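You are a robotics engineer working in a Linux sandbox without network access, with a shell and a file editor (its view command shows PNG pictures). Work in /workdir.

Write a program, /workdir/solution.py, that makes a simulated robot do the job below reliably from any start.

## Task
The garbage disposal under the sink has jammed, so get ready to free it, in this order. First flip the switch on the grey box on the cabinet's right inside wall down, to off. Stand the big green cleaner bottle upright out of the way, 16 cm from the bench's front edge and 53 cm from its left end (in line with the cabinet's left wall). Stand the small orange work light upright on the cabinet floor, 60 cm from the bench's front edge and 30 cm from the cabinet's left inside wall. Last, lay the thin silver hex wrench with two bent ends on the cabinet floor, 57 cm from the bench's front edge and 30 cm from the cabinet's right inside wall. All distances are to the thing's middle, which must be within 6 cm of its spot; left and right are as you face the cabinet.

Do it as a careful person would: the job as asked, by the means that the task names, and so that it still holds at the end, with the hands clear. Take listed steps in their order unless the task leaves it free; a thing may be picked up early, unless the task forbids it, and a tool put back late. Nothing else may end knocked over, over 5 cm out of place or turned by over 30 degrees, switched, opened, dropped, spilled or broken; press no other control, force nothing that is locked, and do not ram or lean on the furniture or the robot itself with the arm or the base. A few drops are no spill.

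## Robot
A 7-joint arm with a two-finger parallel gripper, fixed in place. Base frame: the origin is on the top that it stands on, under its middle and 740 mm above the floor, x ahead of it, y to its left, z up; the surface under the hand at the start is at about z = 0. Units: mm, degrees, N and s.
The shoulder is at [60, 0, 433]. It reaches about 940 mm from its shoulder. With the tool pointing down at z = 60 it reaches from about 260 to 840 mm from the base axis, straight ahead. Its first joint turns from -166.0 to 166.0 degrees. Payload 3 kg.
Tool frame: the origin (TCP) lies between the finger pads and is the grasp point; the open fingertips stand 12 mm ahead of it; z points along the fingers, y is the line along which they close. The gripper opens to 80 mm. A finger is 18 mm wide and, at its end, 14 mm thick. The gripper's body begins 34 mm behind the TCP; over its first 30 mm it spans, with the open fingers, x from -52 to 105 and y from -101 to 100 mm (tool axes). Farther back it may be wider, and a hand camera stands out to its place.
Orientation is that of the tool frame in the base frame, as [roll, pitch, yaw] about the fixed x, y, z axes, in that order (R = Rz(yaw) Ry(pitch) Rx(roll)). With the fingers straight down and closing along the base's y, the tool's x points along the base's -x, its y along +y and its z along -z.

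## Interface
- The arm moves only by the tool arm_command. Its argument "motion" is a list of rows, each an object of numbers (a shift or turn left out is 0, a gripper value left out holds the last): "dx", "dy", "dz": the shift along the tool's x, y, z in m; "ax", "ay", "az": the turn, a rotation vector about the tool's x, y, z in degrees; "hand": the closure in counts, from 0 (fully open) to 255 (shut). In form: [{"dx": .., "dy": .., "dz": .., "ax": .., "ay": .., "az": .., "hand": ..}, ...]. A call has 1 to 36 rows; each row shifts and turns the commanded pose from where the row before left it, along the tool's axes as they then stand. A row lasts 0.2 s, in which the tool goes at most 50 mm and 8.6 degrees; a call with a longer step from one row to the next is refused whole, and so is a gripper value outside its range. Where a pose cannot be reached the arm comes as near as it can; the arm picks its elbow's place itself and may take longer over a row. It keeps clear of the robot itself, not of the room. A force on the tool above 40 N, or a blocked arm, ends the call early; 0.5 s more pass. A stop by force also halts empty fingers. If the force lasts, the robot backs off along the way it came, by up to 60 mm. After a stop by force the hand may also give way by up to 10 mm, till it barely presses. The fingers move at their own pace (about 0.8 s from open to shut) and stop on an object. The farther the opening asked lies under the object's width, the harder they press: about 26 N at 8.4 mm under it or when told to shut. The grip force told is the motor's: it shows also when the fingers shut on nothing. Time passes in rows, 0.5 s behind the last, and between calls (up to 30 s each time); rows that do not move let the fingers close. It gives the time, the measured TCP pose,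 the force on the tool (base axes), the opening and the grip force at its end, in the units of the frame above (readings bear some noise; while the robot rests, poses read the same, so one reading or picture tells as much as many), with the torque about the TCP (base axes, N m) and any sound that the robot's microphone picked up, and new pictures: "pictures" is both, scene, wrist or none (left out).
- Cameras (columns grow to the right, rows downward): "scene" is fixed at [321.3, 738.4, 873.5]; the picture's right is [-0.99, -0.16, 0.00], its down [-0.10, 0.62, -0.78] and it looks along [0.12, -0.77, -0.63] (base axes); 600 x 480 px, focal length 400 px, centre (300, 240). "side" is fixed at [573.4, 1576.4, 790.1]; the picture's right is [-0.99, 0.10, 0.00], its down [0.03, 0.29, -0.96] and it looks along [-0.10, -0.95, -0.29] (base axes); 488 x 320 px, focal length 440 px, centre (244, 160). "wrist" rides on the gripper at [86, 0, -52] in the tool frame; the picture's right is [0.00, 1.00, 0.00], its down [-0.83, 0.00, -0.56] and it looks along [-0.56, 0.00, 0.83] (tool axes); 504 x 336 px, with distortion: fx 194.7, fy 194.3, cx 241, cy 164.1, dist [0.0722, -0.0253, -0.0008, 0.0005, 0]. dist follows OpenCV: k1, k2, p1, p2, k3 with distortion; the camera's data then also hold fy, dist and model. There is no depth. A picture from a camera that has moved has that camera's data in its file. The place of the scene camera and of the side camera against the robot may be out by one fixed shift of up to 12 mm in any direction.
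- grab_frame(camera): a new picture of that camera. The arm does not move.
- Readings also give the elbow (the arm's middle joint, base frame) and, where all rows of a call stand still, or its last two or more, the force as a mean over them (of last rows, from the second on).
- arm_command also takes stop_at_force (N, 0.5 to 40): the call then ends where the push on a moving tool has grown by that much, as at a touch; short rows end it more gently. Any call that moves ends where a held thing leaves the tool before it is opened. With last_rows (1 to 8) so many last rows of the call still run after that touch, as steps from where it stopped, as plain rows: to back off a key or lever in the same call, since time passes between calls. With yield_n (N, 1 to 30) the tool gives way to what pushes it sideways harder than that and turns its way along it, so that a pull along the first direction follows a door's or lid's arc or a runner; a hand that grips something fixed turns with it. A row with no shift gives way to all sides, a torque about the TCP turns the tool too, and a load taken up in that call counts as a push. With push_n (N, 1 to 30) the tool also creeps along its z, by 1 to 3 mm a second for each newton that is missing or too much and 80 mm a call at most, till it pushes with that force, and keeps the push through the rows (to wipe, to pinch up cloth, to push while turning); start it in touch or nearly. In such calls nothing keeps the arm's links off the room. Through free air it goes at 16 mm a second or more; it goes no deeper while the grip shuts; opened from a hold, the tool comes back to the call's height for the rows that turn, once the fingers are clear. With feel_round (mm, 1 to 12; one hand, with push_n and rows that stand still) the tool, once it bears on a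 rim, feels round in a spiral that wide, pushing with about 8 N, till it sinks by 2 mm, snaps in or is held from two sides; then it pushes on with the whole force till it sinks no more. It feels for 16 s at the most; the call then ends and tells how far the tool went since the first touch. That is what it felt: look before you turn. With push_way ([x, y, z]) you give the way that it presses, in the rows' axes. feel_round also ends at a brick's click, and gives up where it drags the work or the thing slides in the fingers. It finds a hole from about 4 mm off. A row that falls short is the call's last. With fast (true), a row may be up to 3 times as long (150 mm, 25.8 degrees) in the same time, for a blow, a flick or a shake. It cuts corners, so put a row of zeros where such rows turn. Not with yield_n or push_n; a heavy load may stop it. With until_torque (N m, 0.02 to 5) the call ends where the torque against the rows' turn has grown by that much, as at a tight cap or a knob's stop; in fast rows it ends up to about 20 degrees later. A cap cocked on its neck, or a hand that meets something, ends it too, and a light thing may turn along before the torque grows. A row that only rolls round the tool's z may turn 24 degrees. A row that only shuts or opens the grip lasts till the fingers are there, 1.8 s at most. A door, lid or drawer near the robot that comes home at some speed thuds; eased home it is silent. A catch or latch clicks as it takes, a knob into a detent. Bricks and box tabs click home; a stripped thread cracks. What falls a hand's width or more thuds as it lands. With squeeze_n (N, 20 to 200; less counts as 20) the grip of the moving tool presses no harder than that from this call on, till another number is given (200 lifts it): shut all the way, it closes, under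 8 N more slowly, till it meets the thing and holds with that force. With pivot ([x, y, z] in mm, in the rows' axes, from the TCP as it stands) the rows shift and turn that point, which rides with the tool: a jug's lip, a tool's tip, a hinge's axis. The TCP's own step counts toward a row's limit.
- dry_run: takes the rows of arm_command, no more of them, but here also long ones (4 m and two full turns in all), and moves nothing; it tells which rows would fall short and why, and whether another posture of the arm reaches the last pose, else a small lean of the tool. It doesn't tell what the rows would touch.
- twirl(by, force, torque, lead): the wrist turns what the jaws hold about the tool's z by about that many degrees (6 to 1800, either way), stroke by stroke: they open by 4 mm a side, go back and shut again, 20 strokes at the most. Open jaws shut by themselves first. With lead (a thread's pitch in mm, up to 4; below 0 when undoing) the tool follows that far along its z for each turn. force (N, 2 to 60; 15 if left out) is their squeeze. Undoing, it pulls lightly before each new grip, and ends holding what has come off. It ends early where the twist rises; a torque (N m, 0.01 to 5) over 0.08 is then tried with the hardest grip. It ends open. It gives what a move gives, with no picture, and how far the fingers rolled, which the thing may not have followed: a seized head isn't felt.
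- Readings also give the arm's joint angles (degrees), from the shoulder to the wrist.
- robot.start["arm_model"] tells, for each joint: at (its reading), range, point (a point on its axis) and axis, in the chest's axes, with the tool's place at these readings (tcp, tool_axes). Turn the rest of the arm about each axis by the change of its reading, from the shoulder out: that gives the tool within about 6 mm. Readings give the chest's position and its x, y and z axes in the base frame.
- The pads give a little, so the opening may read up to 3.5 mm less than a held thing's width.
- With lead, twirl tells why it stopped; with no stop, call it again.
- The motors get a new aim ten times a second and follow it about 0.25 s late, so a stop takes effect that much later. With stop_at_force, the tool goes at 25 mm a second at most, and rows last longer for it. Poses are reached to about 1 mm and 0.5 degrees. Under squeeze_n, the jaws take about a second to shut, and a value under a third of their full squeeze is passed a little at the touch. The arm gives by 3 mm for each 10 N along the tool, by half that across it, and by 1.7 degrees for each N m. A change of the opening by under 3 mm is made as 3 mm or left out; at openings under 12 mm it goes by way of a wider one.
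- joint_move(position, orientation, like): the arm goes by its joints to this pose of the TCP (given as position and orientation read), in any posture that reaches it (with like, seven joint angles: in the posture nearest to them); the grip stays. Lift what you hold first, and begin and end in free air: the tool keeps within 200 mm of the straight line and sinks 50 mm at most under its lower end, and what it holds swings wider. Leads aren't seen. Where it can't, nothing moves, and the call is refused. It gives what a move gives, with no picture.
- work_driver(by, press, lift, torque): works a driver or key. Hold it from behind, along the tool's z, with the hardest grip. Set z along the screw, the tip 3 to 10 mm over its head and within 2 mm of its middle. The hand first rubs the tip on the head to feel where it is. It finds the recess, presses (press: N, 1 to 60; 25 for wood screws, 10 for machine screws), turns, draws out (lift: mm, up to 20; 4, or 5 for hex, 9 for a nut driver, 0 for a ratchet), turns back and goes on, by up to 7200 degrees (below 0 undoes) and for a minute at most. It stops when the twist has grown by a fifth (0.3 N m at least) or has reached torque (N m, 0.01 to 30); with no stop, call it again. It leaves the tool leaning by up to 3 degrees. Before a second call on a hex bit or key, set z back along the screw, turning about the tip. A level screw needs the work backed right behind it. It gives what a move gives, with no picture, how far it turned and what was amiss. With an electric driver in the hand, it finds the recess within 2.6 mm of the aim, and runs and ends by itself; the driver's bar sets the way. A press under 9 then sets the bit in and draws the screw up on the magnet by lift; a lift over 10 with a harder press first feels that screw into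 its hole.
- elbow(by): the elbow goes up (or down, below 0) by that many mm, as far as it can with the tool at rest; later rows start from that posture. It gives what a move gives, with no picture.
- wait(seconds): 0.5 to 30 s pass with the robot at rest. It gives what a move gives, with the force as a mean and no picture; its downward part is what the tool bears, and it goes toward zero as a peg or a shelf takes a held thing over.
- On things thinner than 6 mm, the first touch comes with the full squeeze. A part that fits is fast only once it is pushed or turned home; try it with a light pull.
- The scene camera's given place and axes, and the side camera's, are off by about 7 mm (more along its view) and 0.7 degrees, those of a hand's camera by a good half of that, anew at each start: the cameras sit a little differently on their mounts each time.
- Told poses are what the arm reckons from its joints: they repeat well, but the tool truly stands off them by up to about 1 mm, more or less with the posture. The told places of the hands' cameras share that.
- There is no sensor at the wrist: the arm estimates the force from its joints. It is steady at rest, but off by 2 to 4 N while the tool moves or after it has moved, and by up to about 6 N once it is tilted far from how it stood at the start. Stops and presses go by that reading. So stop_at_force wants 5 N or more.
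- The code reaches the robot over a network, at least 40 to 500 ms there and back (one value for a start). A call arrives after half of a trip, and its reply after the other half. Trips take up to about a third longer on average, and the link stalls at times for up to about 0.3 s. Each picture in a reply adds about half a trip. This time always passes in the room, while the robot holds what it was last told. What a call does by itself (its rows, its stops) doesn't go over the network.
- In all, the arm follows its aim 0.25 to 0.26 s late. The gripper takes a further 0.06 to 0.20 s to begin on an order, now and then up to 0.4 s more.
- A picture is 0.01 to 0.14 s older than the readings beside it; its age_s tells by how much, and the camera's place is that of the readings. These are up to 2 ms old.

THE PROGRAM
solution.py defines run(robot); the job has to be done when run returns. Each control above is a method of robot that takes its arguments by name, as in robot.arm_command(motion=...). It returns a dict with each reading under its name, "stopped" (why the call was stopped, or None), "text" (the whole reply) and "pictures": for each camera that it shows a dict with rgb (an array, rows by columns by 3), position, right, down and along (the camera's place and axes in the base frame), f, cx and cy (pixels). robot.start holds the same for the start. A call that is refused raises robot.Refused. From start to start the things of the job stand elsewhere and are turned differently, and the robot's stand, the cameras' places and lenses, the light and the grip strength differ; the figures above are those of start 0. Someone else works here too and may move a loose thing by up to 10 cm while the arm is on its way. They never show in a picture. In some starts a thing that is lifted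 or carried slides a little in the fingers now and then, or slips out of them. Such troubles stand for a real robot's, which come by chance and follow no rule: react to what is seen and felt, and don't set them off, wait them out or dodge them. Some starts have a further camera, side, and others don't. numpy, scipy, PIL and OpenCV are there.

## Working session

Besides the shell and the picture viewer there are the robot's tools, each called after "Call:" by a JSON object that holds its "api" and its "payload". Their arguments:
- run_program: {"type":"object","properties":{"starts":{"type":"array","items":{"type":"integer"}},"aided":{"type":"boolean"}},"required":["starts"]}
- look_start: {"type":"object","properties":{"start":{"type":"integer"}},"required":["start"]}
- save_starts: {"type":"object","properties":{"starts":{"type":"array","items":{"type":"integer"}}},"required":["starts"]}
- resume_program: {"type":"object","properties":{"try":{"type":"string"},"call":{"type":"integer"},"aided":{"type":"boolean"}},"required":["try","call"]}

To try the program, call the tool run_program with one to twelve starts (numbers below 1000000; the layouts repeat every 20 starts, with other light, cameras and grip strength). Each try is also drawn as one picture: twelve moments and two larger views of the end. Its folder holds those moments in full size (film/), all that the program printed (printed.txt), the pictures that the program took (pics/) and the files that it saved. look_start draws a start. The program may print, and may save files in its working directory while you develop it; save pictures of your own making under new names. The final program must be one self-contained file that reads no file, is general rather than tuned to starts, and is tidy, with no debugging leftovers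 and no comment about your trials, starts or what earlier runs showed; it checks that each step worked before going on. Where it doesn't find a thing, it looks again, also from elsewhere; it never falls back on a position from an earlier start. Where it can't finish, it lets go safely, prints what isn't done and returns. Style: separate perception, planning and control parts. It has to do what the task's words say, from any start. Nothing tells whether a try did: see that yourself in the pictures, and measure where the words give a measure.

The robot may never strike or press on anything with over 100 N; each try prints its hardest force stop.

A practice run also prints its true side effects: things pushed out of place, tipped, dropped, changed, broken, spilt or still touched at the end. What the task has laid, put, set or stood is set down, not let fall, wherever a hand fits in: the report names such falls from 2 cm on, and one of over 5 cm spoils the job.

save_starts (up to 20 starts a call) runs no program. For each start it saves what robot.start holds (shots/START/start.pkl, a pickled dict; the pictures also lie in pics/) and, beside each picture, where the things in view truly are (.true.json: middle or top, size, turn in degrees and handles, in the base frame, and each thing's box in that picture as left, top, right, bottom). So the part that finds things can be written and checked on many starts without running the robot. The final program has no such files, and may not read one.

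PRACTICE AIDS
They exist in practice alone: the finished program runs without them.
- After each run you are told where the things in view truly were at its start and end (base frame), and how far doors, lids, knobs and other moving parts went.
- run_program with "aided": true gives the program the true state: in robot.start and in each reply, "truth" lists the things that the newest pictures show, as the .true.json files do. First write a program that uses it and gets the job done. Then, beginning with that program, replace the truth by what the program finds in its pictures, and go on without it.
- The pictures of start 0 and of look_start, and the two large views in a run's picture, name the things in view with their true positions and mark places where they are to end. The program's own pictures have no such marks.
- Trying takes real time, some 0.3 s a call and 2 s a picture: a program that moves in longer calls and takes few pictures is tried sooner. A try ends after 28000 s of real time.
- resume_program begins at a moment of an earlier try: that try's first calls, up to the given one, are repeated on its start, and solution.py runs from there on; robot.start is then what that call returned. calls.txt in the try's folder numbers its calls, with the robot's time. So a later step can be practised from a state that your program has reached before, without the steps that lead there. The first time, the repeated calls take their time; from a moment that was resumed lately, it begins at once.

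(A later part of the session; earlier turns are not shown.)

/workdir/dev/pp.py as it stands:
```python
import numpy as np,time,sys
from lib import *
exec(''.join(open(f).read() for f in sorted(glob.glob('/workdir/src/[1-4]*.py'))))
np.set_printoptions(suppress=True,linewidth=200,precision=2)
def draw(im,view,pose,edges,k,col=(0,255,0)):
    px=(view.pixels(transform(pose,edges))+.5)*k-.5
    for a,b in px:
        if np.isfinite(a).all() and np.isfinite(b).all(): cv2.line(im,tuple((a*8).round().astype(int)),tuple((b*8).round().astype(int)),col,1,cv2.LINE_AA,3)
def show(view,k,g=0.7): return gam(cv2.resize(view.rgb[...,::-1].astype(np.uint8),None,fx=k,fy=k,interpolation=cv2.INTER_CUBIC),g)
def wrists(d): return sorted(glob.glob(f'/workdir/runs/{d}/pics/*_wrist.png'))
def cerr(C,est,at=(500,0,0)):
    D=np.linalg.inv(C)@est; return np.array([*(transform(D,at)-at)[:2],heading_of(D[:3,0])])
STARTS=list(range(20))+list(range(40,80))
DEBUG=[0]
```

```bash
cd /workdir; sed -n 68,138p src/30_kin.py; cat dev/t11.py; cat dev/lib.py; cat dev/wrap.py; cat dev/ev.py
```

```text
class Space:
    """What the robot has to keep clear of, for a given place of the cabinet."""

    def __init__(self, cabinet):
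        self.cabinet = cabinet                  # pose of the cabinet frame in the base frame
        self.places = {}                        # thing: where it was last seen or put

    @property
    def shoulder(self):
        return transform(np.linalg.inv(self.cabinet), ARM_FOOT)[:2]

    def obstacles(self, ignore):
        """Boxes and upright cylinders in the cabinet frame: furniture, the stand's pole, things."""
        boxes = [*CARCASS, *KEEP_OUT] + ([] if ignore == "switch" else [SWITCH_BOX])
        pole = transform(np.linalg.inv(self.cabinet), (*STAND_POLE[:2], 0))
        cylinders = [DISPOSAL, (*pole[:2], *STAND_POLE[2:])]
        for thing, place in self.places.items():
            if thing != ignore:
                cylinders += [(place.u, place.v, *part) for part in thing.body]
        return boxes, cylinders

    def room_for(self, thing, points, lift):
        """Level gap round a thing that is carried over these points, `lift` above the bench."""
        boxes, cylinders = self.obstacles(thing)
        widest = max(part[0] for part in thing.body)
        room = box_distance(transform(self.cabinet, points) + (0, 0, STAND_PLATE[:, 2].mean()),
                            [STAND_PLATE]) - widest
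        for radius, bottom, top in thing.body:
            low, high = lift + bottom - 10, lift + top + 10
            walls = [((*a[:2], -1e4), (*b[:2], 1e4)) for a, b in boxes if a[2] < high and b[2] > low]
            posts = [(*c[:3], -1e4, 1e4) for c in cylinders if c[3] < high and c[4] > low]
            room = np.minimum.reduce([room, box_distance(points, walls) - radius,
                                      cylinder_distance(points, posts) - radius])
        return room

    def gaps(self, joints, opening, touching=None):
        """Gap of each covering sphere. While `touching` a thing, the fingers may go down to the bench."""
        centres, radii, links = robot_spheres(joints, opening)
        local = transform(np.linalg.inv(self.cabinet), centres).astype(np.float32)
        boxes, cylinders = self.obstacles(touching)
        gap = np.minimum(box_distance(local, boxes), cylinder_distance(local, cylinders))
        raised = links < (FINGERS if touching else FINGERS + 1)
        unseen = CLUTTER_HEIGHT if self.places else CAP[2]      # before the survey, anything may stand there
        gap[:, raised] = np.minimum(gap[:, raised], local[:, raised, 2] - unseen)
        outer = links >= 4
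        gap[:, outer] = np.minimum.reduce([gap[:, outer],
                                           box_distance(centres[:, outer], [STAND_PLATE]),
                                           cylinder_distance(centres[:, outer], [ARM_COLUMN])])
        gap -= radii + np.where(links < HAND, 10, 0)            # the links' places are less sure
        wrist = (links >= 5) | ((links == 4) & (np.cumsum(links == 4) > 4))
        return np.column_stack([gap, self._own_gap(centres, radii, wrist, links <= 1) - 10,
                                self._own_gap(centres, radii, links == HAND, links == 4) + 10])

    def hand_gap(self, pose, touching):
        """Gap round the hand's body at a pose in the cabinet frame, whatever the arm does."""
        spheres = np.array(LINK_SPHERES[HAND] + [(0, 0, -TOOL_LENGTH, 55), (0, 0, -140, 48)], float)
        centres = transform(pose, spheres[:, :3])
        boxes, cylinders = self.obstacles(touching)
        return (np.minimum(box_distance(centres, boxes), cylinder_distance(centres, cylinders))
                - spheres[:, 3]).min()

    def clearance(self, joints, opening, touching=None):
        return self.gaps(joints, opening, touching).min(axis=1)

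    @staticmethod
    def _own_gap(centres, radii, first, second):
        apart = np.linalg.norm(centres[:, first, None] - centres[:, None, second], axis=-1)
        return (apart - radii[first, None] - radii[second]).min(axis=(1, 2))


from pp import *
def places(i):
    C=frame(i); t=truth(i); Ci=np.linalg.inv(C); y0=heading_of(C[:3,0]); out={}
    for n,x in(('green cleaner bottle',BOTTLE),('work light',LIGHT),('offset hex wrench',WRENCH)):
        c=transform(Ci,t[n]['centre']); out[x]=Place(c[0],c[1],0 if x is BOTTLE else t[n]['yaw']-y0)
    return C,out
if __name__=='__main__':
  for i in range(int(sys.argv[1]),20,2):
    C,P=places(i); sp=Space(C); sp.places=P; pl=Planner(sp)
    q=pl.begin([(tool_rotation(0),0)],[Stop('v',(330,0,500))],np.array(load(i)['joint angles']),80)[0].joints
    p=P[BOTTLE]; t=time.time(); turns=grip_turns(sp,BOTTLE,p)
    st=plan_fetch(pl,BOTTLE,0,q)
    G=sp.gaps([x.joints for x in st],72,BOTTLE); links=np.append(robot_spheres(q,72)[2],[10,11])
    print(i,[round(heading_of(t[0][:,2])) for t in turns],round(heading_of(st[0].pose[:3,2])))
    print('    ',' '.join(f'{s.phase[0]}{g.min():.0f}/{links[g.argmin()]}' for s,g in zip(st,G) if g.min()<35))
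import pickle, json, numpy as np, cv2, glob, os
def load(i): return pickle.load(open(f'/workdir/shots/{i}/start.pkl','rb'))
def truth(i):
    th={}
    for f in glob.glob(f'/workdir/shots/{i}/pics/*.true.json'):
        for t in json.load(open(f))['things']: th[t['name']]=t
    return th
def frame_of(th):
    t=th['sink cabinet floor']; a=np.radians(t['yaw']+90)
    R=np.array([[np.cos(a),-np.sin(a),0],[np.sin(a),np.cos(a),0],[0,0,1]])
    o=np.array(t['top'])-R@np.array([600,-100,0.])
    T=np.eye(4); T[:3,:3]=R; T[:3,3]=o
    return T
def frame(i): return frame_of(truth(i%20))
def tf(T,P): return np.asarray(P,float)@T[:3,:3].T+T[:3,3]
def project(p,P):
    d=np.asarray(P,float)-p['position']
    z=d@np.array(p['along']); z=np.where(z<1,np.nan,z)
    x=d@np.array(p['right'])/z; y=d@np.array(p['down'])/z
    if 'dist' in p:
        k1,k2,p1,p2,k3=p['dist']; r2=x*x+y*y
        r2=np.where(r2>3.2,np.nan,r2)
        g=1+k1*r2+k2*r2*r2+k3*r2**3
        x,y=x*g+2*p1*x*y+p2*(r2+2*x*x), y*g+p1*(r2+2*y*y)+2*p2*x*y
    return np.stack([p['f']*x+p['cx'],p.get('fy',p['f'])*y+p['cy']],-1)
def ray(p,uv):
    uv=np.asarray(uv,float).reshape(-1,1,2)
    K=np.array([[p['f'],0,p['cx']],[0,p.get('fy',p['f']),p['cy']],[0,0,1]])
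    n=cv2.undistortPointsIter(uv,K,np.array(p.get('dist',np.zeros(5)),float),None,None,(3,50,1e-9)).reshape(-1,2)
    d=n[:,:1]*np.array(p['right'])+n[:,1:]*np.array(p['down'])+np.array(p['along'])
    return d/np.linalg.norm(d,axis=1,keepdims=True)
def sample(p,P):
    uv=np.nan_to_num(project(p,P),nan=-100).astype(np.float32)
    return cv2.remap(np.ascontiguousarray(p['rgb'][...,::-1]),uv[...,0],uv[...,1],cv2.INTER_CUBIC)
def loadpic(f):
    p=json.load(open(f.replace('.png','.json')))
    for k in('position','right','down','along'): p[k]=np.array(p[k])
    p['rgb']=cv2.imread(f)[...,::-1].copy(); return p
def plane(p,T,axis,val,ra,rb,step=2,grid=100):
    """axis 0: front plane (cols v desc, rows z desc); 2: floor (cols v desc, rows u desc); 1: side (cols u asc, rows z desc)"""
    a=np.arange(ra[0],ra[1],step*np.sign(ra[1]-ra[0])); b=np.arange(rb[0],rb[1],step*np.sign(rb[1]-rb[0]))
    A,B=np.meshgrid(a,b); V=np.full_like(A,val,dtype=float)
    P=np.stack({0:(V,A,B),2:(B,A,V),1:(A,V,B)}[axis],-1)
    im=sample(p,tf(T,P))
    if grid:
        o=im.copy()
        for k,x in enumerate(a):
            if abs(x-round(x/grid)*grid)<step/2: o[:,k]=(0,255,255); cv2.putText(im,str(int(round(x))),(k+2,10),0,0.35,(0,255,255),1); cv2.putText(o,str(int(round(x))),(k+2,10),0,0.35,(0,255,255),1)
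        for k,x in enumerate(b):
            if abs(x-round(x/grid)*grid)<step/2: o[k]=(0,255,255); cv2.putText(im,str(int(round(x))),(2,k-2),0,0.35,(0,255,255),1); cv2.putText(o,str(int(round(x))),(2,k-2),0,0.35,(0,255,255),1)
        im=cv2.addWeighted(im,.75,o,.25,0)
    return im
def gam(im,g=0.6): return (255*(im/255.)**g).astype(np.uint8)
def big(p,k,g=0.7): return gam(cv2.resize(p['rgb'][...,::-1],None,fx=k,fy=k,interpolation=cv2.INTER_CUBIC),g)
def poly(im,p,P,k,col=(0,255,0)):
    uv=(project(p,P)+0.5)*k-0.5
    for a,b in zip(uv[:-1],uv[1:]):
        if np.isfinite(a).all() and np.isfinite(b).all() and np.abs(a).max()<5000 and np.abs(b).max()<5000: cv2.line(im,tuple(a.round().astype(int)),tuple(b.round().astype(int)),col,1)
def seg(im,p,C,a,b,k,col=(0,255,0)): poly(im,p,tf(C,np.linspace(a,b,30)),k,col)
def box(im,p,C,lo,hi,k,col=(0,255,0)):
    c=np.array([lo,hi],float)
    for ax in range(3):
        o=[a for a in range(3) if a!=ax]
        for i in(0,1):
            for j in(0,1):
                a=np.zeros(3); a[o[0]]=c[i,o[0]]; a[o[1]]=c[j,o[1]]; b=a.copy(); a[ax]=c[0,ax]; b[ax]=c[1,ax]
                seg(im,p,C,a,b,k,col)
def cyl(im,p,C,c,r,z0,z1,k,col=(0,255,255)):
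    t=np.linspace(0,2*np.pi,40)
    for z in(z0,z1): poly(im,p,tf(C,np.stack([c[0]+r*np.cos(t),c[1]+r*np.sin(t),0*t+z],1)),k,col)
def tri(obs):
    """obs: list of (pic, C, uv) -> point in the cabinet frame"""
    A=np.zeros((3,3)); b=np.zeros(3); L=[]
    for p,C,uv in obs:
        Ci=np.linalg.inv(C); o=tf(Ci,p['position']); d=Ci[:3,:3]@ray(p,uv)[0]; M=np.eye(3)-np.outer(d,d); A+=M; b+=M@o; L.append((M,o))
    x=np.linalg.solve(A,b); return x.round(1),[round(float(np.linalg.norm(M@(x-o))),1) for M,o in L]
def grid(ims,n,size=None):
    h=max(i.shape[0] for i in ims); w=max(i.shape[1] for i in ims); out=[]
    for i in ims:
        o=np.zeros((h,w,3),np.uint8); o[:i.shape[0],:i.shape[1]]=i if i.ndim==3 else i[...,None]; out.append(o)
    while len(out)%n: out.append(out[0]*0)
    return np.vstack([np.hstack(out[k:k+n]) for k in range(0,len(out),n)])


import time as _time, builtins as _b, pickle as _pk
DEBUG=[0]
_LOG=open('log.txt','w'); _REC=[]; _J=[]
def _log(*a): _b.print(*a,file=_LOG,flush=True)
def _r(x):
    if x is None or isinstance(x,(bool,np.bool_,str)): return x
    if isinstance(x,Thing): return x.name
    if isinstance(x,np.ndarray) and x.shape==(4,4): return _r([x[0,3],x[1,3],x[2,3],heading_of(x[:3,0])])
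    if isinstance(x,(tuple,list,np.ndarray)): return [_r(y) for y in x]
    return round(float(x),2 if abs(x)<2 else 1)
class Log:
    def __init__(s,robot): s.r=robot; s.start=robot.start; s.Refused=robot.Refused; s.n=0; s.pics=0
    def __getattr__(s,name):
        f=getattr(s.r,name)
        def g(**k):
            s.n+=1
            try: r=f(**k)
            except s.Refused as x: _log(s.n,name,'REFUSED',x); raise
            if name!='grab_frame':
                extra=[l[:90] for l in r['text'].split('\n') if l.split(':')[0] not in('clock','position','orientation','ft_force','ft_torque','gripper_width','grasp_force','joint angles','elbow','chest position','chest axes',"joints allow a turn about the tool's z of",'pictures','mean force')]
                if name!='joint_move' or extra:
                    _log(s.n,name[:5],'t',r['clock'],transform(np.linalg.inv(_J[0].space.cabinet),r['position']).round(1).tolist(),'q',np.round(r['joint angles']).astype(int).tolist(),'F',r['ft_force'],'w',r['gripper_width'],r['grasp_force'],extra or '')
            else:
                _REC.append(dict(n=s.n,camera=k['camera'],joints=_J[0].arm.joints,opening=_J[0].arm.opening,cabinet=_J[0].space.cabinet,mount=_J[0].eyes.mount_error,pose=_J[0].arm.pose)); _pk.dump(_REC,open('rec.pkl','wb'))
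            return r
        return g
def _trace(name,show=_r):
    f=globals()[name]
    def g(*a,**k):
        t=_time.time(); del DEBUG[1:]; r=f(*a,**k)
        _log('   #',_J[0].arm.robot.n,name,a[0].name if isinstance(a[0],Thing) else '',show(r),_r(DEBUG[1:]) or '','%.1fs'%(_time.time()-t)); return r
    globals()[name]=g
def _steps(st):
    if not st: return 'NOPLAN'
    sp=_J[0].space; th=_J[1]
    return (len(st),int(sum(x.swivel for x in st)),'gap',float(sp.clearance([x.joints for x in st],th.opening,th).min().round()),'h',round(heading_of(st[0].pose[:3,1])-90),'top',round(max(x.pose[2,3] for x in st if x.phase in('carry','hover') )))
for _n in('refine_cabinet','find_cabinet_roughly','hand_camera_error','find_thing','find_switch','read_switch'): _trace(_n)
for _n in('plan_fetch','plan_onward'): _trace(_n,_steps)
_put=Job.put_on_spot
def _put2(s,thing): _J[1:]=[thing]; _log('=====',thing.name); return _put(s,thing)
Job.put_on_spot=_put2
_init=Job.__init__
def _init2(s,robot): _init(s,robot); _J[:]=[s]
Job.__init__=_init2
_jp=Planner.joint_path
def _jp2(s,a,b,o):
    t=_time.time(); p=_jp(s,a,b,o)
    _log('   # path',p and (len(p),float(min(s.space.clearance(np.linspace(x,y,20),o).min() for x,y in zip(p[:-1],p[1:])).round())),_r(b),'%.1fs'%(_time.time()-t)); return p
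Planner.joint_path=_jp2
_run=run
def run(robot): _run(Log(robot))
"""summary of logs: python ev.py PREFIX"""
import sys,re,glob,pickle,numpy as np,ast
from lib import frame
def err(C,e,at=(500,0,0)):
    a=np.radians(e[3]); E=np.eye(4); E[:2,:2]=[[np.cos(a),-np.sin(a)],[np.sin(a),np.cos(a)]]; E[:2,3]=e[:2]
    D=np.linalg.inv(C)@E; return '(%.0f,%.0f,%.1f)'%(*(D[:3,:3]@at+D[:3,3]-at)[:2],np.degrees(np.arctan2(D[1,0],D[0,0])))
for d in sorted(glob.glob(f'/workdir/runs/{sys.argv[1]}_*')):
    i=int(d.split('start')[1]); C=frame(i); L=open(d+'/log.txt').read().split('\n'); out=[]; fl=[]
    for l in L:
        m=re.search(r'refine_cabinet  (\[\[.*?\], [-\d.]+\])',l)
        if m: e,v=ast.literal_eval(m[1]); out.append(err(C,e)+str(v))
        m=re.search(r'find_thing cleaner bottle \[([-\d.]+), ([-\d.]+)',l)
        if m and float(m[1])>500: out.append('b(%.0f,%.0f)'%(float(m[1])-722,float(m[2])-355))
        if re.search(r'None|NOPLAN|REFUSED|left the|blocked|thud|above',l) or ('stopped' in l and 'as much as was asked' not in l): fl.append(l[:170])
    gaps=[float(x) for x in re.findall(r"'gap', ([-\d.]+)",'\n'.join(L))]; pg=[float(x) for x in re.findall(r"path \(\d+, ([-\d.]+)",'\n'.join(L))]
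    print(i,' '.join(out),'gap',min(gaps,default=None),'path',min(pg,default=None),'fetches',sum('plan_fetch' in l for l in L),'presses',sum('read_switch' in l for l in L)-1,'clicks',sum('click' in l for l in L))
    for l in fl: print('      ',l)
```

```bash
cd /workdir; cat src/20_percept.py src/22_cabinet.py
```

```text
# =============================================================================
# Perception
# =============================================================================

class View:
    """A picture and the camera that took it."""

    def __init__(self, picture, mount_error=np.eye(4)):
        self.rgb = np.asarray(picture["rgb"], np.float32)
        self.size = np.array(self.rgb.shape[1::-1])
        self.focal = np.array([picture["f"], picture.get("fy", picture["f"])])
        self.centre = np.array([picture["cx"], picture["cy"]])
        self.lens = np.array(picture.get("dist", np.zeros(5)), float)
        axes = np.column_stack([picture[axis] for axis in ("right", "down", "along")])
        self.told = make_pose(picture["position"], Rotation.from_matrix(axes).as_matrix())
        self.pose = self.told @ mount_error
        self._slopes = {}

    def pixels(self, points):
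        """Where points of the camera's frame lie in the picture; NaN if far outside it."""
        depth = np.where(points[..., 2] > 5, points[..., 2], np.nan)
        x, y = points[..., 0] / depth, points[..., 1] / depth
        k1, k2, p1, p2, k3 = self.lens
        r2 = np.where(x * x + y * y < 2.6, x * x + y * y, np.nan)
        radial = 1 + r2 * (k1 + r2 * (k2 + r2 * k3))
        bent = np.stack([x * radial + 2 * p1 * x * y + p2 * (r2 + 2 * x * x),
                         y * radial + 2 * p2 * x * y + p1 * (r2 + 2 * y * y)], axis=-1)
        return bent * self.focal + self.centre

    def project(self, points, frame):
        """Pixels of points that are given in `frame` (a pose in the base frame)."""
        return self.pixels(transform(np.linalg.inv(self.pose) @ frame, points))

    def rays(self, pixels, frame):
        """The camera's place and the directions of these pixels, in `frame`."""
        matrix = np.array([[self.focal[0], 0, self.centre[0]], [0, self.focal[1], self.centre[1]],
                           [0, 0, 1]])
        flat = cv2.undistortPoints(np.reshape(pixels, (-1, 1, 2)).astype(float), matrix, self.lens)
        camera = np.linalg.inv(frame) @ self.pose
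        return camera[:3, 3], np.column_stack([flat[:, 0], np.ones(len(flat))]) @ camera[:3, :3].T

    def shows(self, pixels, margin=2):
        return ((pixels >= margin) & (pixels <= self.size - 1 - margin)).all(axis=-1)

    @cached_property
    def light(self):
        """Logarithm of the brightness."""
        return np.log(self.rgb.mean(axis=2) + 12)

    @cached_property
    def tints(self):
        """Logarithms of the three colours, smoothed, so that differences ignore shade."""
        return np.log(cv2.GaussianBlur(self.rgb, (0, 0), 0.7) + 8).transpose(2, 0, 1)

    @cached_property
    def warmth(self):
        return self.tints[0] - self.tints[2]

    @cached_property
    def roughness(self):
        """Strength of fine speckle; single edges don't count."""
        detail = np.abs(self.light - cv2.GaussianBlur(self.light, (0, 0), 2.5))
        return cv2.medianBlur(np.uint8(np.minimum(detail, 0.25) * 1000), 11) / 1000

    def slopes(self, layer, blur):
        """Gradient of one of the layers above, as a picture with two channels."""
        if (layer, blur) not in self._slopes:
            smooth = cv2.GaussianBlur(getattr(self, layer), (0, 0), blur)
            self._slopes[layer, blur] = blur * np.dstack(np.gradient(smooth)[::-1])
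        return self._slopes[layer, blur]


def sample(image, pixels):
    """Values of a picture at pixels given as (rows, columns, 2); zero outside it."""
    pixels = np.nan_to_num(pixels, nan=-9.0).astype(np.float32)
    return cv2.remap(image, pixels[..., 0], pixels[..., 1], cv2.INTER_LINEAR)


def poses_from(shifts, turns):
    """A batch of poses from shifts and rotation vectors."""
    poses = np.tile(np.eye(4), (len(shifts), 1, 1))
    poses[:, :3, :3] = Rotation.from_rotvec(turns, degrees=True).as_matrix()
    poses[:, :3, 3] = shifts
    return poses


def planar_poses(rows):
    """A batch of poses from rows of x, y, yaw."""
    return poses_from(rows * (1, 1, 0), rows * (0, 0, 1))


def split_edges(edges, length):
    """Cuts line segments, given as (count, 2, 3), into pieces of at most this length."""
    pieces = []
    for a, b in np.asarray(edges, float):
        points = np.linspace(a, b, int(np.linalg.norm(b - a) / length) + 2)
        pieces += zip(points[:-1], points[1:])
    return np.reshape(pieces, (-1, 2, 3))


def edge_steps(view, layer, blur, poses, edges):
    """By how much the layer rises across each edge, to its right, for a batch of object poses.

    The poses are in the camera's frame. Edges outside the picture give zero.
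    """
    points = edges.reshape(-1, 3) @ poses[:, :3, :3].transpose(0, 2, 1) + poses[:, None, :3, 3]
    ends = np.nan_to_num(view.pixels(points), nan=-9.0).astype(np.float32)
    start, along = ends[:, ::2], ends[:, 1::2] - ends[:, ::2]
    slope = sum(sample(view.slopes(layer, blur), start + np.float32(t) * along)
                for t in (0.1, 0.3, 0.5, 0.7, 0.9)) / 5
    across = slope[..., 1] * along[..., 0] - slope[..., 0] * along[..., 1]
    inside = view.shows(start, 0) & view.shows(start + along, 0)
    return 3 * inside * across / (np.linalg.norm(along, axis=-1) + 0.1)


def saturated(steps, typical):
    return steps / np.hypot(steps, typical)


def search(score, start, spread, blurs, count=500, first=None):
    """Maximises score(candidates, blur) by ever finer random trials round the best so far."""
    random = np.random.default_rng(1)
    spread = np.asarray(spread, float)
    trials = start + spread * random.uniform(-1, 1, (first or 3 * count, len(spread)))
    for round_number, blur in enumerate(blurs):
        values = score(trials, blur)
        order = np.argsort(-values)
        elite = trials[order[:count // 20]]
        best = elite[0], values[order[0]]
        parents, a, b = elite[random.integers(len(elite), size=(3, count))]
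        trials = (parents + (a - b) * random.uniform(0, 0.7, (count, 1))
                  + 0.15 * 0.7 ** round_number * spread * random.normal(size=parents.shape))
        trials[:len(elite)] = elite
    return best


# Blur of the picture, in pixels, for each round of a search.
FINGER_BLURS = (2.5,) * 2 + (1.5,) * 3 + (0.8,) * 7
DISTANT_BLURS = (6,) * 3 + (4,) * 4 + (2.5,) * 4 + (1.5,) * 3
CLOSE_BLURS = (4,) * 3 + (2.5,) * 3 + (1.5,) * 3 + (1,) * 3


def pad_edges(opening):
    """Outline of the two dark finger pads in the tool frame, the pad to the left of each edge."""
    edges = split_edges(PAD_EDGES, 7.0) + (0, opening / 2, 0)
    return np.concatenate([edges, edges[:, ::-1] * (1, -1, 1)])


def hand_camera_error(pictures, opening):
    """How the hand camera is shifted from its told place, judged by the fingers in its pictures."""
    views, edges = [View(picture) for picture in pictures], pad_edges(opening)
    camera = make_pose(HAND_CAMERA, Rotation.from_euler("zy", (90, HAND_CAMERA_TILT), True).as_matrix())
    tool = np.linalg.inv(camera)

    def score(shifts, blur):
        poses = tool @ poses_from(shifts, 0 * shifts)
        return sum(saturated(-edge_steps(view, "light", blur, poses, edges), 0.3).mean(axis=1)
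                   for view in views)

    shift, _ = search(score, np.zeros(3), (13, 13, 16), FINGER_BLURS, first=4000)
    return tool @ make_pose(-shift) @ camera


# A view, the robot's state when it was taken, and by how many degrees the camera's aim may be off.
Sight = namedtuple("Sight", "view joints opening wobble")


def behind_boxes(origins, offsets, boxes):
    """Which sight lines meet one of the boxes on their way. The first axis holds the coordinates."""
    inverse = 1 / np.where(offsets == 0, np.float32(1e-6), offsets)
    blocked = np.zeros(offsets.shape[1:], bool)
    for box in np.asarray(boxes, offsets.dtype):
        enter, leave = 0.0, 0.99
        for origin, slope, low, high in zip(origins, inverse, *box):
            a, b = (low - origin) * slope, (high - origin) * slope
            enter, leave = np.maximum(enter, np.minimum(a, b)), np.minimum(leave, np.maximum(a, b))
        blocked |= enter < leave
    return blocked


def behind_robot(origin, offsets, joints, opening):
    """Which sight lines (base frame) pass through or near the robot and its stand."""
    centres, radii, _ = robot_spheres(joints, opening)
    posts = [(x, y, z, radius + 10) for x, y, radius, bottom, top in (STAND_POLE, ARM_COLUMN)
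             for z in np.arange(bottom, top, radius)]
    spheres = np.vstack([np.column_stack([centres[0], 1.1 * radii]), posts])
    spheres = spheres[np.linalg.norm(spheres[:, :3] - origin, axis=1) > spheres[:, 3] + 30]
    towards = spheres[:, :3] - origin
    share = np.clip(offsets @ towards.T / (offsets ** 2).sum(axis=1, keepdims=True), 0, 1)
    miss = np.linalg.norm(share[..., None] * offsets[:, None] - towards, axis=2)
    return (miss < spheres[:, 3]).any(axis=1) | behind_boxes(origin, offsets.T, [STAND_PLATE])


class BenchEvidence:
    """Sight lines of one view, with how much each looks like the beige bench or speckled counter."""

    def __init__(self, view, joints, opening, count=4000):
        pixels = np.random.default_rng(2).uniform(3, view.size - 4, (count, 2))
        origin, rays = view.rays(pixels, np.eye(4))
        offsets = rays * (origin[2] / np.maximum(-rays[:, 2:], 0.02))
        column, row = np.round(pixels).astype(int).T
        red, green, blue = view.tints[:, row, column]
        plain = (red - green > -0.12) & (red - green < 0.35) & (blue - green < 0.15) & (green > 3.9)
        kept = plain & ~behind_robot(origin, offsets, joints, opening)
        self.origin, self.offsets = np.float32(origin), np.float32(offsets[kept])
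        self.warm = np.clip((red - blue)[kept], *np.percentile(red - blue, [20, 85]))
        self.rough = np.clip(view.roughness[row, column][kept], 0.02, 0.07)

    def agreement(self, cabinets):
        """How well each pose of a batch explains the picture."""
        inverse = np.float32(np.linalg.inv(cabinets))
        origins = (inverse[:, :3, :3] @ self.origin + inverse[:, :3, 3]).T[..., None]
        offsets = np.ascontiguousarray((inverse[:, :3, :3] @ self.offsets.T).transpose(1, 0, 2))
        u, v, z = origins + offsets
        bench = ((u > 0) & (u < FRAME_U[0] + 300) & (np.abs(v) < BENCH_HALF_WIDTH) & (z < 1)
                 & ~behind_boxes(origins, offsets, SCREENS))
        counter = behind_boxes(origins, offsets, [COUNTER_FRONT])
        return (bench @ (self.warm - self.warm.mean()) / 0.2
                + counter @ (self.rough - self.rough.mean()) / 0.05) / 4000


def find_cabinet_roughly(views, joints, opening):
    """Pose of the cabinet in the base frame, from where the bench and the counter show."""
    evidence = [BenchEvidence(view, joints, opening) for view in views]

    def score(stands, _):
        return sum(part.agreement(np.linalg.inv(planar_poses(stands))) for part in evidence)

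    stand, _ = search(score, np.array([150.0, 0, 0]), (200, 450, 90), range(12), count=200, first=1500)
    return np.linalg.inv(planar_pose(*stand))


def edges_in_view(sight, cabinet, frame, outline):
    """Pieces of the outline that nothing hides, each with its warm or bright side to its right."""
    view = sight.view
    parts = [split_edges([(a, b)], 45.0) for a, b, _ in outline]
    pieces = np.concatenate(parts)
    sides = np.repeat([side for _, _, side in outline], [len(part) for part in parts], axis=0)
    start, end, beside = (view.project(points, frame)
                          for points in (pieces[:, 0], pieces[:, 1], pieces[:, 0] + sides))
    along, across = end - start, beside - start
    wrong_way = along[:, 0] * across[:, 1] < along[:, 1] * across[:, 0]
    pieces[wrong_way] = pieces[wrong_way, ::-1]
    eye, inverse = view.pose[:3, 3], np.linalg.inv(cabinet)
    offsets = transform(frame, pieces.mean(axis=1)) - eye
    hidden = (behind_boxes(transform(inverse, eye), inverse[:3, :3] @ offsets.T, SCREENS)
              | behind_robot(eye, offsets, sight.joints, sight.opening))
    return pieces[~hidden & view.shows(start, -15) & view.shows(end, -15)]


def both_halves(outline):
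    return np.concatenate([outline, np.multiply(outline, (1, -1, 1))])


def plate_outline(eye):
    """The dark plate under the robot as it stands out from this place."""
    (x0, y0, bottom), (x1, y1, top) = STAND_PLATE
    corners = np.array([(x0, y0, 0), (x1, y0, 0), (x1, y1, 0), (x0, y1, 0), (x0, y0, 0)])
    outline = []
    for a, b in zip(corners[:-1], corners[1:]):
        outward = np.cross(b - a, (0, 0, 1)) / np.linalg.norm(b - a)
        height = (0, 0, bottom if (eye - a) @ outward > 0 else top)
        outline.append((a + height, b + height, outward))
    return outline


def refine_cabinet(sights, cabinet, spread, blurs):
    """Lays the furniture's edges on the pictures, allowing each camera to be aimed a little off.

    Gives the cabinet's pose and how well the edges fit, from 0 to 1.
    """
    terms = []
    for index, sight in enumerate(sights):
        for layer, typical, frame, outline in (
                ("warmth", 0.12, cabinet, both_halves(WARM_EDGES)),
                ("light", 0.25, cabinet, both_halves(BRIGHT_EDGES)),
                ("light", 0.25, None, plate_outline(sight.view.pose[:3, 3]))):
            edges = edges_in_view(sight, cabinet, np.eye(4) if frame is None else frame, outline)
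            if len(edges):
                terms.append((index, layer, typical, frame is None, edges))
    middle = make_pose((FRAME_U[0] / 2, 0, 0))
    wobbles = np.repeat([sight.wobble for sight in sights], 3)

    def moved(rows):
        return cabinet @ middle @ planar_poses(rows[:, :3]) @ np.linalg.inv(middle)

    def score(rows, blur):
        turns = (rows[:, 3:] * wobbles).reshape(len(rows), -1, 3)
        cameras = [poses_from(0 * turns[:, index], turns[:, index]) @ np.linalg.inv(sight.view.pose)
                   for index, sight in enumerate(sights)]
        cabinets = moved(rows)
        steps = np.hstack([
            saturated(edge_steps(sights[index].view, layer, blur,
                                 cameras[index] if on_stand else cameras[index] @ cabinets, edges), typical)
            for index, layer, typical, on_stand, edges in terms])
        return (steps.sum(axis=1) - 0.5 * (rows[:, 3:] ** 2) @ (wobbles > 0)) / steps.shape[1]

    spreads = [np.concatenate([share * np.array(spread), 2 + 0 * wobbles]) for share in (1, 0.6, 0.3)]
    best, value = max((search(score, 0 * each, each, blurs, count=600, first=4000) for each in spreads),
                      key=lambda result: result[1])
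    return moved(best[None])[0], value
```

```bash
cd /workdir; cat src/24_things.py; ls runs; ls runs/016* | head -30
```

```text
def ramp(values, low, high):
    return np.clip((values - low) / (high - low), 0, 1)


def through_cylinders(origins, offsets, cylinders):
    """Which sight lines pass through one of some cylinders round the z axis."""
    (x, y, z), (dx, dy, dz) = origins, offsets
    level = dx * dx + dy * dy + np.float32(1e-6)
    nearest = -(x * dx + y * dy) / level
    miss = x * x + y * y - nearest * nearest * level
    height, slope = z + nearest * dz, level / (dz * dz + np.float32(1e-6))
    hit = np.zeros(nearest.shape, bool)
    for radius, bottom, top in np.asarray(cylinders, np.float32):
        hit |= miss + slope * (height - np.clip(height, bottom, top)) ** 2 < radius * radius
    return hit


def seen_from(poses, origin, offsets):
    """Sight lines in each of a batch of frames, with the coordinates on the first axis."""
    inverse = np.float32(np.linalg.inv(poses))
    return ((inverse[:, :3, :3] @ np.float32(origin) + inverse[:, :3, 3]).T[..., None],
            np.ascontiguousarray((inverse[:, :3, :3] @ np.float32(offsets.T)).transpose(1, 0, 2)))


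def in_plain_view(sight, cabinet, points):
    """Which points of the cabinet frame neither the furniture nor the robot hides."""
    eye = sight.view.pose[:3, 3]
    local_eye = transform(np.linalg.inv(cabinet), eye)
    return ~(behind_boxes(local_eye, (points - local_eye).T, SCREENS)
             | behind_robot(eye, transform(cabinet, points) - eye, sight.joints, sight.opening))


class Blob:
    """A patch of one colour that may be a standing thing, and the sight lines round it."""

    def __init__(self, sight, cabinet, pixels, height):
        view = sight.view
        self.origin, ray = view.rays(pixels.mean(axis=0), cabinet)
        self.depth = (self.origin[2] - height) / max(-ray[0, 2], 0.1)
        self.middle = self.origin + self.depth * ray[0]
        self.area = len(pixels) * self.depth ** 2 / view.focal.prod()
        self.sight, self.cabinet, self.extent = sight, cabinet, (pixels.min(axis=0), pixels.max(axis=0))

    def surroundings(self, margin, count=2500):
        """Indices of pixels up to `margin` mm round the patch, and their sight lines."""
        view = self.sight.view
        border = margin * view.focal[0] / self.depth
        low, high = np.maximum(self.extent[0] - border, 3), np.minimum(self.extent[1] + border, view.size - 8)
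        step = max(1.0, np.sqrt((high - low).prod() / count))
        pixels = np.stack(np.meshgrid(*map(np.arange, low, high, (step, step))), axis=-1).reshape(-1, 2)
        pixels = np.round(pixels + np.random.default_rng(3).uniform(0, step - 1, pixels.shape) - step / 2)
        pixels = pixels[view.shows(pixels)].astype(int)
        rays = view.rays(pixels, self.cabinet)[1]
        clear = in_plain_view(self.sight, self.cabinet, self.origin + 0.9 * self.depth * rays)
        return tuple(pixels[clear].T[::-1]), 3 * self.depth * rays[clear]


def blobs(sight, cabinet, mask, height, least_area):
    """The largest patches of a mask that lie over the bench, at this height, and are big enough."""
    count, labels = cv2.connectedComponents(cv2.dilate(np.uint8(mask), np.ones((5, 5), np.uint8)))
    sizes = np.bincount(labels[mask], minlength=count)
    found = [Blob(sight, cabinet, np.argwhere(mask & (labels == label))[:, ::-1], height)
             for label in np.argsort(-sizes)[:5] if sizes[label] > 25]
    return [blob for blob in found if blob.area > least_area and -50 < blob.middle[0] < BENCH_DEPTH
            and abs(blob.middle[1]) < 800]


def find_bottle(sight, cabinet):
    """Place of the upright bottle, from its green body and white cap; None if it doesn't show."""
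    red, green, blue = sight.view.tints
    greenness = ramp(blue - red, 0.08, 0.35) * ramp(green - blue, 0.0, 0.12)
    heights, radii = BOTTLE_PROFILE.T
    slices = np.column_stack([(radii[:-1] + radii[1:]) / 2, heights[:-1], heights[1:]])
    for blob in blobs(sight, cabinet, (greenness > 0.5) & (green - red > 0.75), 150, 3000):
        where, offsets = blob.surroundings(45)
        coloured, light = greenness[where], sight.view.light[where]
        if coloured.sum() < 30:
            continue
        pale = (1 - coloured) * ramp(light, *np.percentile(light[coloured > 0.5], 70) + np.array([0.1, 0.6]))

        def parts(rows):
            lines = seen_from(planar_poses(np.pad(rows, ((0, 0), (0, 1)))), blob.origin, offsets)
            cap = through_cylinders(*lines, [CAP])
            return through_cylinders(*lines, slices) & ~cap, cap

        def score(rows, _):
            body, cap = parts(rows)
            return body @ (coloured - 0.25) + cap @ (pale - 0.5)

        best, _ = search(score, blob.middle[:2], (90, 90), range(12), count=80, first=600)
        (body,), (cap,) = parts(best[None])
        quality = (coloured @ body / coloured.sum(), coloured @ body / (body.sum() + 1), pale @ cap / (cap.sum() + 1))
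        if DEBUG: DEBUG.append(quality)
        if quality[0] > 0.75 and quality[1] > 0.35:
            return Place(*best, 0.0)
    return None


def find_light(sight, cabinet):
    """Place of the upright work light, from its orange body and black foot; None if it doesn't show."""
    red, green, blue = sight.view.tints
    orange = (ramp(green - blue, 0.4, 0.65) * ramp(red - green, 0.15, 0.27)
              * ramp(green - blue - (red - green), 0.0, 0.2))
    for blob in blobs(sight, cabinet, orange > 0.5, 55, 350):
        where, offsets = blob.surroundings(35)
        coloured, shade = orange[where], red[where]
        if coloured.sum() < 20:
            continue
        black = (1 - coloured) * ramp(np.median(shade[coloured > 0.5]) - shade, 0.35, 0.8)

        def parts(rows):
            lines = seen_from(planar_poses(rows), blob.origin, offsets)
            button = through_cylinders(*lines, [LIGHT_BUTTON])
            body = behind_boxes(*lines, [LIGHT_BODY]) & ~button
            return body, (behind_boxes(*lines, [LIGHT_FOOT]) | button) & ~body

        def score(rows, _):
            body, trim = parts(rows)
            return body @ (coloured + 0.3 * black - 0.4) + trim @ (black - 0.5)

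        best, _ = search(score, np.append(blob.middle[:2], 0), (30, 30, 90), range(12), count=120, first=1200)
        (body,), (trim,) = parts(best[None])
        quality = (coloured @ body / coloured.sum(), coloured @ body / (body.sum() + 1), black @ trim / (trim.sum() + 1))
        if DEBUG: DEBUG.append(quality)
        if quality[0] > 0.75 and quality[1] > 0.45 and quality[2] > 0.4:
            return Place(*best)
    return None


def stroke(a, b, count):
    return np.linspace(a, b, count + 2)[1:-1]


def wrench_marks(hand):
    """Points on the wrench, part by part, and points just beside it. `hand` is 1, or -1 if flipped."""
    tip, knee, shaft = WRENCH_OUTLINE[::-1][:3] * (1, hand)
    half = [stroke((0, 0), shaft, 8), stroke(knee, tip, 8)]
    beside = np.concatenate([stroke((0, side), (42, side), 5) for side in (-11, 11)]
                            + [stroke(knee + (side, 4 * hand), tip + (side, 0), 3) for side in (-11, 11)]
                            + [[tip + (0, 12 * hand), shaft + (20, 0), shaft + (6, -13 * hand)]])
    return np.array(half + [-part for part in half]), np.concatenate([beside, -beside])


def top_view(sight, cabinet, corner, far_corner, cell):
    """Two maps of the bench: how much each cell looks like thin grey metal, and like anything but bench."""
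    us, vs = map(np.arange, corner, far_corner, (cell, cell))
    points = np.stack(np.meshgrid(us, vs, [WRENCH_THICKNESS / 2]), axis=-1)[:, :, 0]
    pixels = sight.view.project(points, cabinet)
    coarse = points[::4, ::4]
    clear = in_plain_view(sight, cabinet, coarse.reshape(-1, 3)).reshape(coarse.shape[:2])
    clear = (cv2.resize(np.uint8(clear), points.shape[1::-1]) > 0) & sight.view.shows(pixels)

    def split(layer):
        top = cv2.GaussianBlur(sample(layer, pixels), (0, 0), 0.8)
        ground = (cv2.medianBlur(np.uint8(np.clip(top * 80 + 100, 0, 255)), 15) - np.float32(99.5)) / 80
        return ground, top - ground

    (warmth, warmer), (_, brighter) = split(sight.view.warmth), split(sight.view.light - 4.5)
    usual = np.percentile(warmth[clear], 65) if clear.any() else 0
    bench = clear * ramp(-np.abs(warmth - usual), -0.3, -0.18)
    metal = bench * ramp(np.abs(brighter) / 0.35 - warmer / 0.25, 0, 1) * ramp(warmth + warmer - usual, -0.6, -0.4)
    busy = np.maximum(1 - bench, ramp(np.abs(brighter) / 0.35 + np.abs(warmer) / 0.25, 0, 1))
    return [cv2.GaussianBlur(np.float32(each), (0, 0), 1.0) for each in (metal, busy)]


def find_wrench(sight, cabinet, near=None):
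    """Place of the flat wrench, from its Z shape; None if it doesn't show."""
    corner, far_corner = np.array([(20, -WALL_V), (820, 640)] if near is None else
                                  [np.subtract(near[:2], 200), np.add(near[:2], 200)], float)
    cell, reach = 2.0, 40
    maps = top_view(sight, cabinet, corner, far_corner, cell)

    def response(image, marks, yaw):
        kernel = np.zeros((2 * reach + 1,) * 2, np.float32)
        cells = np.round(marks.reshape(-1, 2) @ turn_z(yaw)[:2, :2].T / cell).astype(int) + reach
        np.add.at(kernel, (cells[:, 1], cells[:, 0]), 1 / len(cells))
        return cv2.filter2D(image, -1, kernel)

    guesses = []
    for hand, yaw in itertools.product((1, -1), range(0, 180, 6)):
        on, beside = (response(image, marks, yaw) for image, marks in zip(maps, wrench_marks(hand)))
        _, value, _, where = cv2.minMaxLoc(on - beside)
        guesses.append((value, hand, (*corner + cell * np.array(where), yaw)))

    def contrast(rows, hand):
        poses = planar_poses(rows)

        def values(image, marks):
            points = marks.reshape(-1, 2) @ poses[:, :2, :2].transpose(0, 2, 1) + poses[:, None, :2, 3]
            return sample(image, (points - corner) / cell).reshape(len(rows), *marks.shape[:-1]).mean(axis=-1)

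        on, beside = map(values, maps, wrench_marks(hand))
        return (on.mean(axis=1) + on.min(axis=1)) / 2 - beside

    fits = [search(lambda rows, _: contrast(rows, hand), np.array(start), (8, 8, 8), range(8), count=100)
            for _, hand, start in sorted(guesses, reverse=True)[:6]]
    best, value = max(fits, key=lambda fit: fit[1])
    if DEBUG: DEBUG.append((float(value),))
    return Place(*best) if value > 0.33 else None


def clearest_mark(sight, layer, cabinet, places, mark, flanks):
    """At which of the places a mark rises most above all its flanks, and by how much."""
    def level(points):
        pixels = sight.view.project(places[:, None] + points, cabinet)
        return np.where(sight.view.shows(pixels), sample(layer, pixels), np.nan).mean(axis=1)

    contrast = np.nan_to_num(level(mark) - np.max([level(flank) for flank in flanks], axis=0), nan=-1)
    contrast[~in_plain_view(sight, cabinet, places)] = -1
    return places[contrast.argmax()], contrast.max()


def switch_places(us, zs):
    return np.stack(np.meshgrid(us, [SWITCH_V], zs), axis=-1).reshape(-1, 3)


def find_switch(sight, cabinet):
    """Pivot of the switch on the right wall, from the white label above it; None if it doesn't show."""
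    places = switch_places(np.arange(FRAME_U[1] + 10, 850, 2.0), np.arange(120, 480, 2.0))
    row = LABEL + stroke((0, -26, 0), (0, 26, 0), 6)
    label = np.concatenate([row + (0, 0, z) for z in (-4, 0, 4)])
    flanks = [row + (0, 0, 13), row - (0, 0, 13), LABEL + [(0, -34, 0)], LABEL + [(0, 34, 0)]]
    pivot, contrast = clearest_mark(sight, sight.view.light, cabinet, places, label, flanks)
    if DEBUG: DEBUG.append((float(contrast),))
    return pivot if contrast > 0.22 else None


Lever = namedtuple("Lever", "pivot up")


def read_switch(sight, cabinet, near):
    """Pivot of the cream lever, seen from its side, and whether it is up; None if it doesn't show."""
    places = switch_places(near[0] + np.arange(-14, 14, 0.5), near[2] + np.arange(-8, 8, 0.5))
    red, green, blue = sight.view.tints
    yellow = (red + green) / 2 - blue
    fits = []
    for tilt in np.radians([LEVER_THROW, -LEVER_THROW]):
        along, across = np.array([(-np.cos(tilt), 0, np.sin(tilt)), (np.sin(tilt), 0, np.cos(tilt))])
        axis = stroke(3 * along, (LEVER_LENGTH + 1) * along, 10)
        lever = np.concatenate([axis + side * across for side in (-2, 0, 2)])
        flanks = [axis + 9 * across, axis - 9 * across,
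                  (LEVER_LENGTH + 6) * along + stroke(-5 * across, 5 * across, 4)]
        fits.append(clearest_mark(sight, yellow, cabinet, places, lever, flanks))
    up = fits[0][1] > fits[1][1]
    pivot, contrast = fits[0 if up else 1]
    if DEBUG: DEBUG.append([float(f[1]) for f in fits])
    return Lever(pivot, up) if contrast > 0.05 else None


def find_thing(thing, sight, cabinet, near=None):
    if thing is WRENCH:
        return find_wrench(sight, cabinet, near)
    return (find_bottle if thing is BOTTLE else find_light)(sight, cabinet)
002_start9
003_start15
004_start15
005_start0
005_start3
006_start1
006_start10
006_start2
006_start3
006_start6
006_start7
007_start24
007_start25
007_start28
007_start29
007_start31
007_start32
007_start33
007_start34
007_start35
007_start36
010_start100
010_start101
011_start100
012_start100
013_start100
014_start100
015_start102
015_start103
015_start104
015_start105
015_start106
015_start107
015_start108
015_start109
015_start110
015_start111
016_start100
016_start109
016_start112
016_start113
016_start114
016_start115
016_start116
016_start117
016_start118
016_start119
runs/016_start100:
calls.txt
film
film.png
log.txt
pics
printed.txt
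rec.pkl
solution.py

runs/016_start109:
calls.txt
film
film.png
log.txt
pics
printed.txt
rec.pkl
solution.py

runs/016_start112:
calls.txt
film
film.png
log.txt
pics
printed.txt
rec.pkl
solution.py
```

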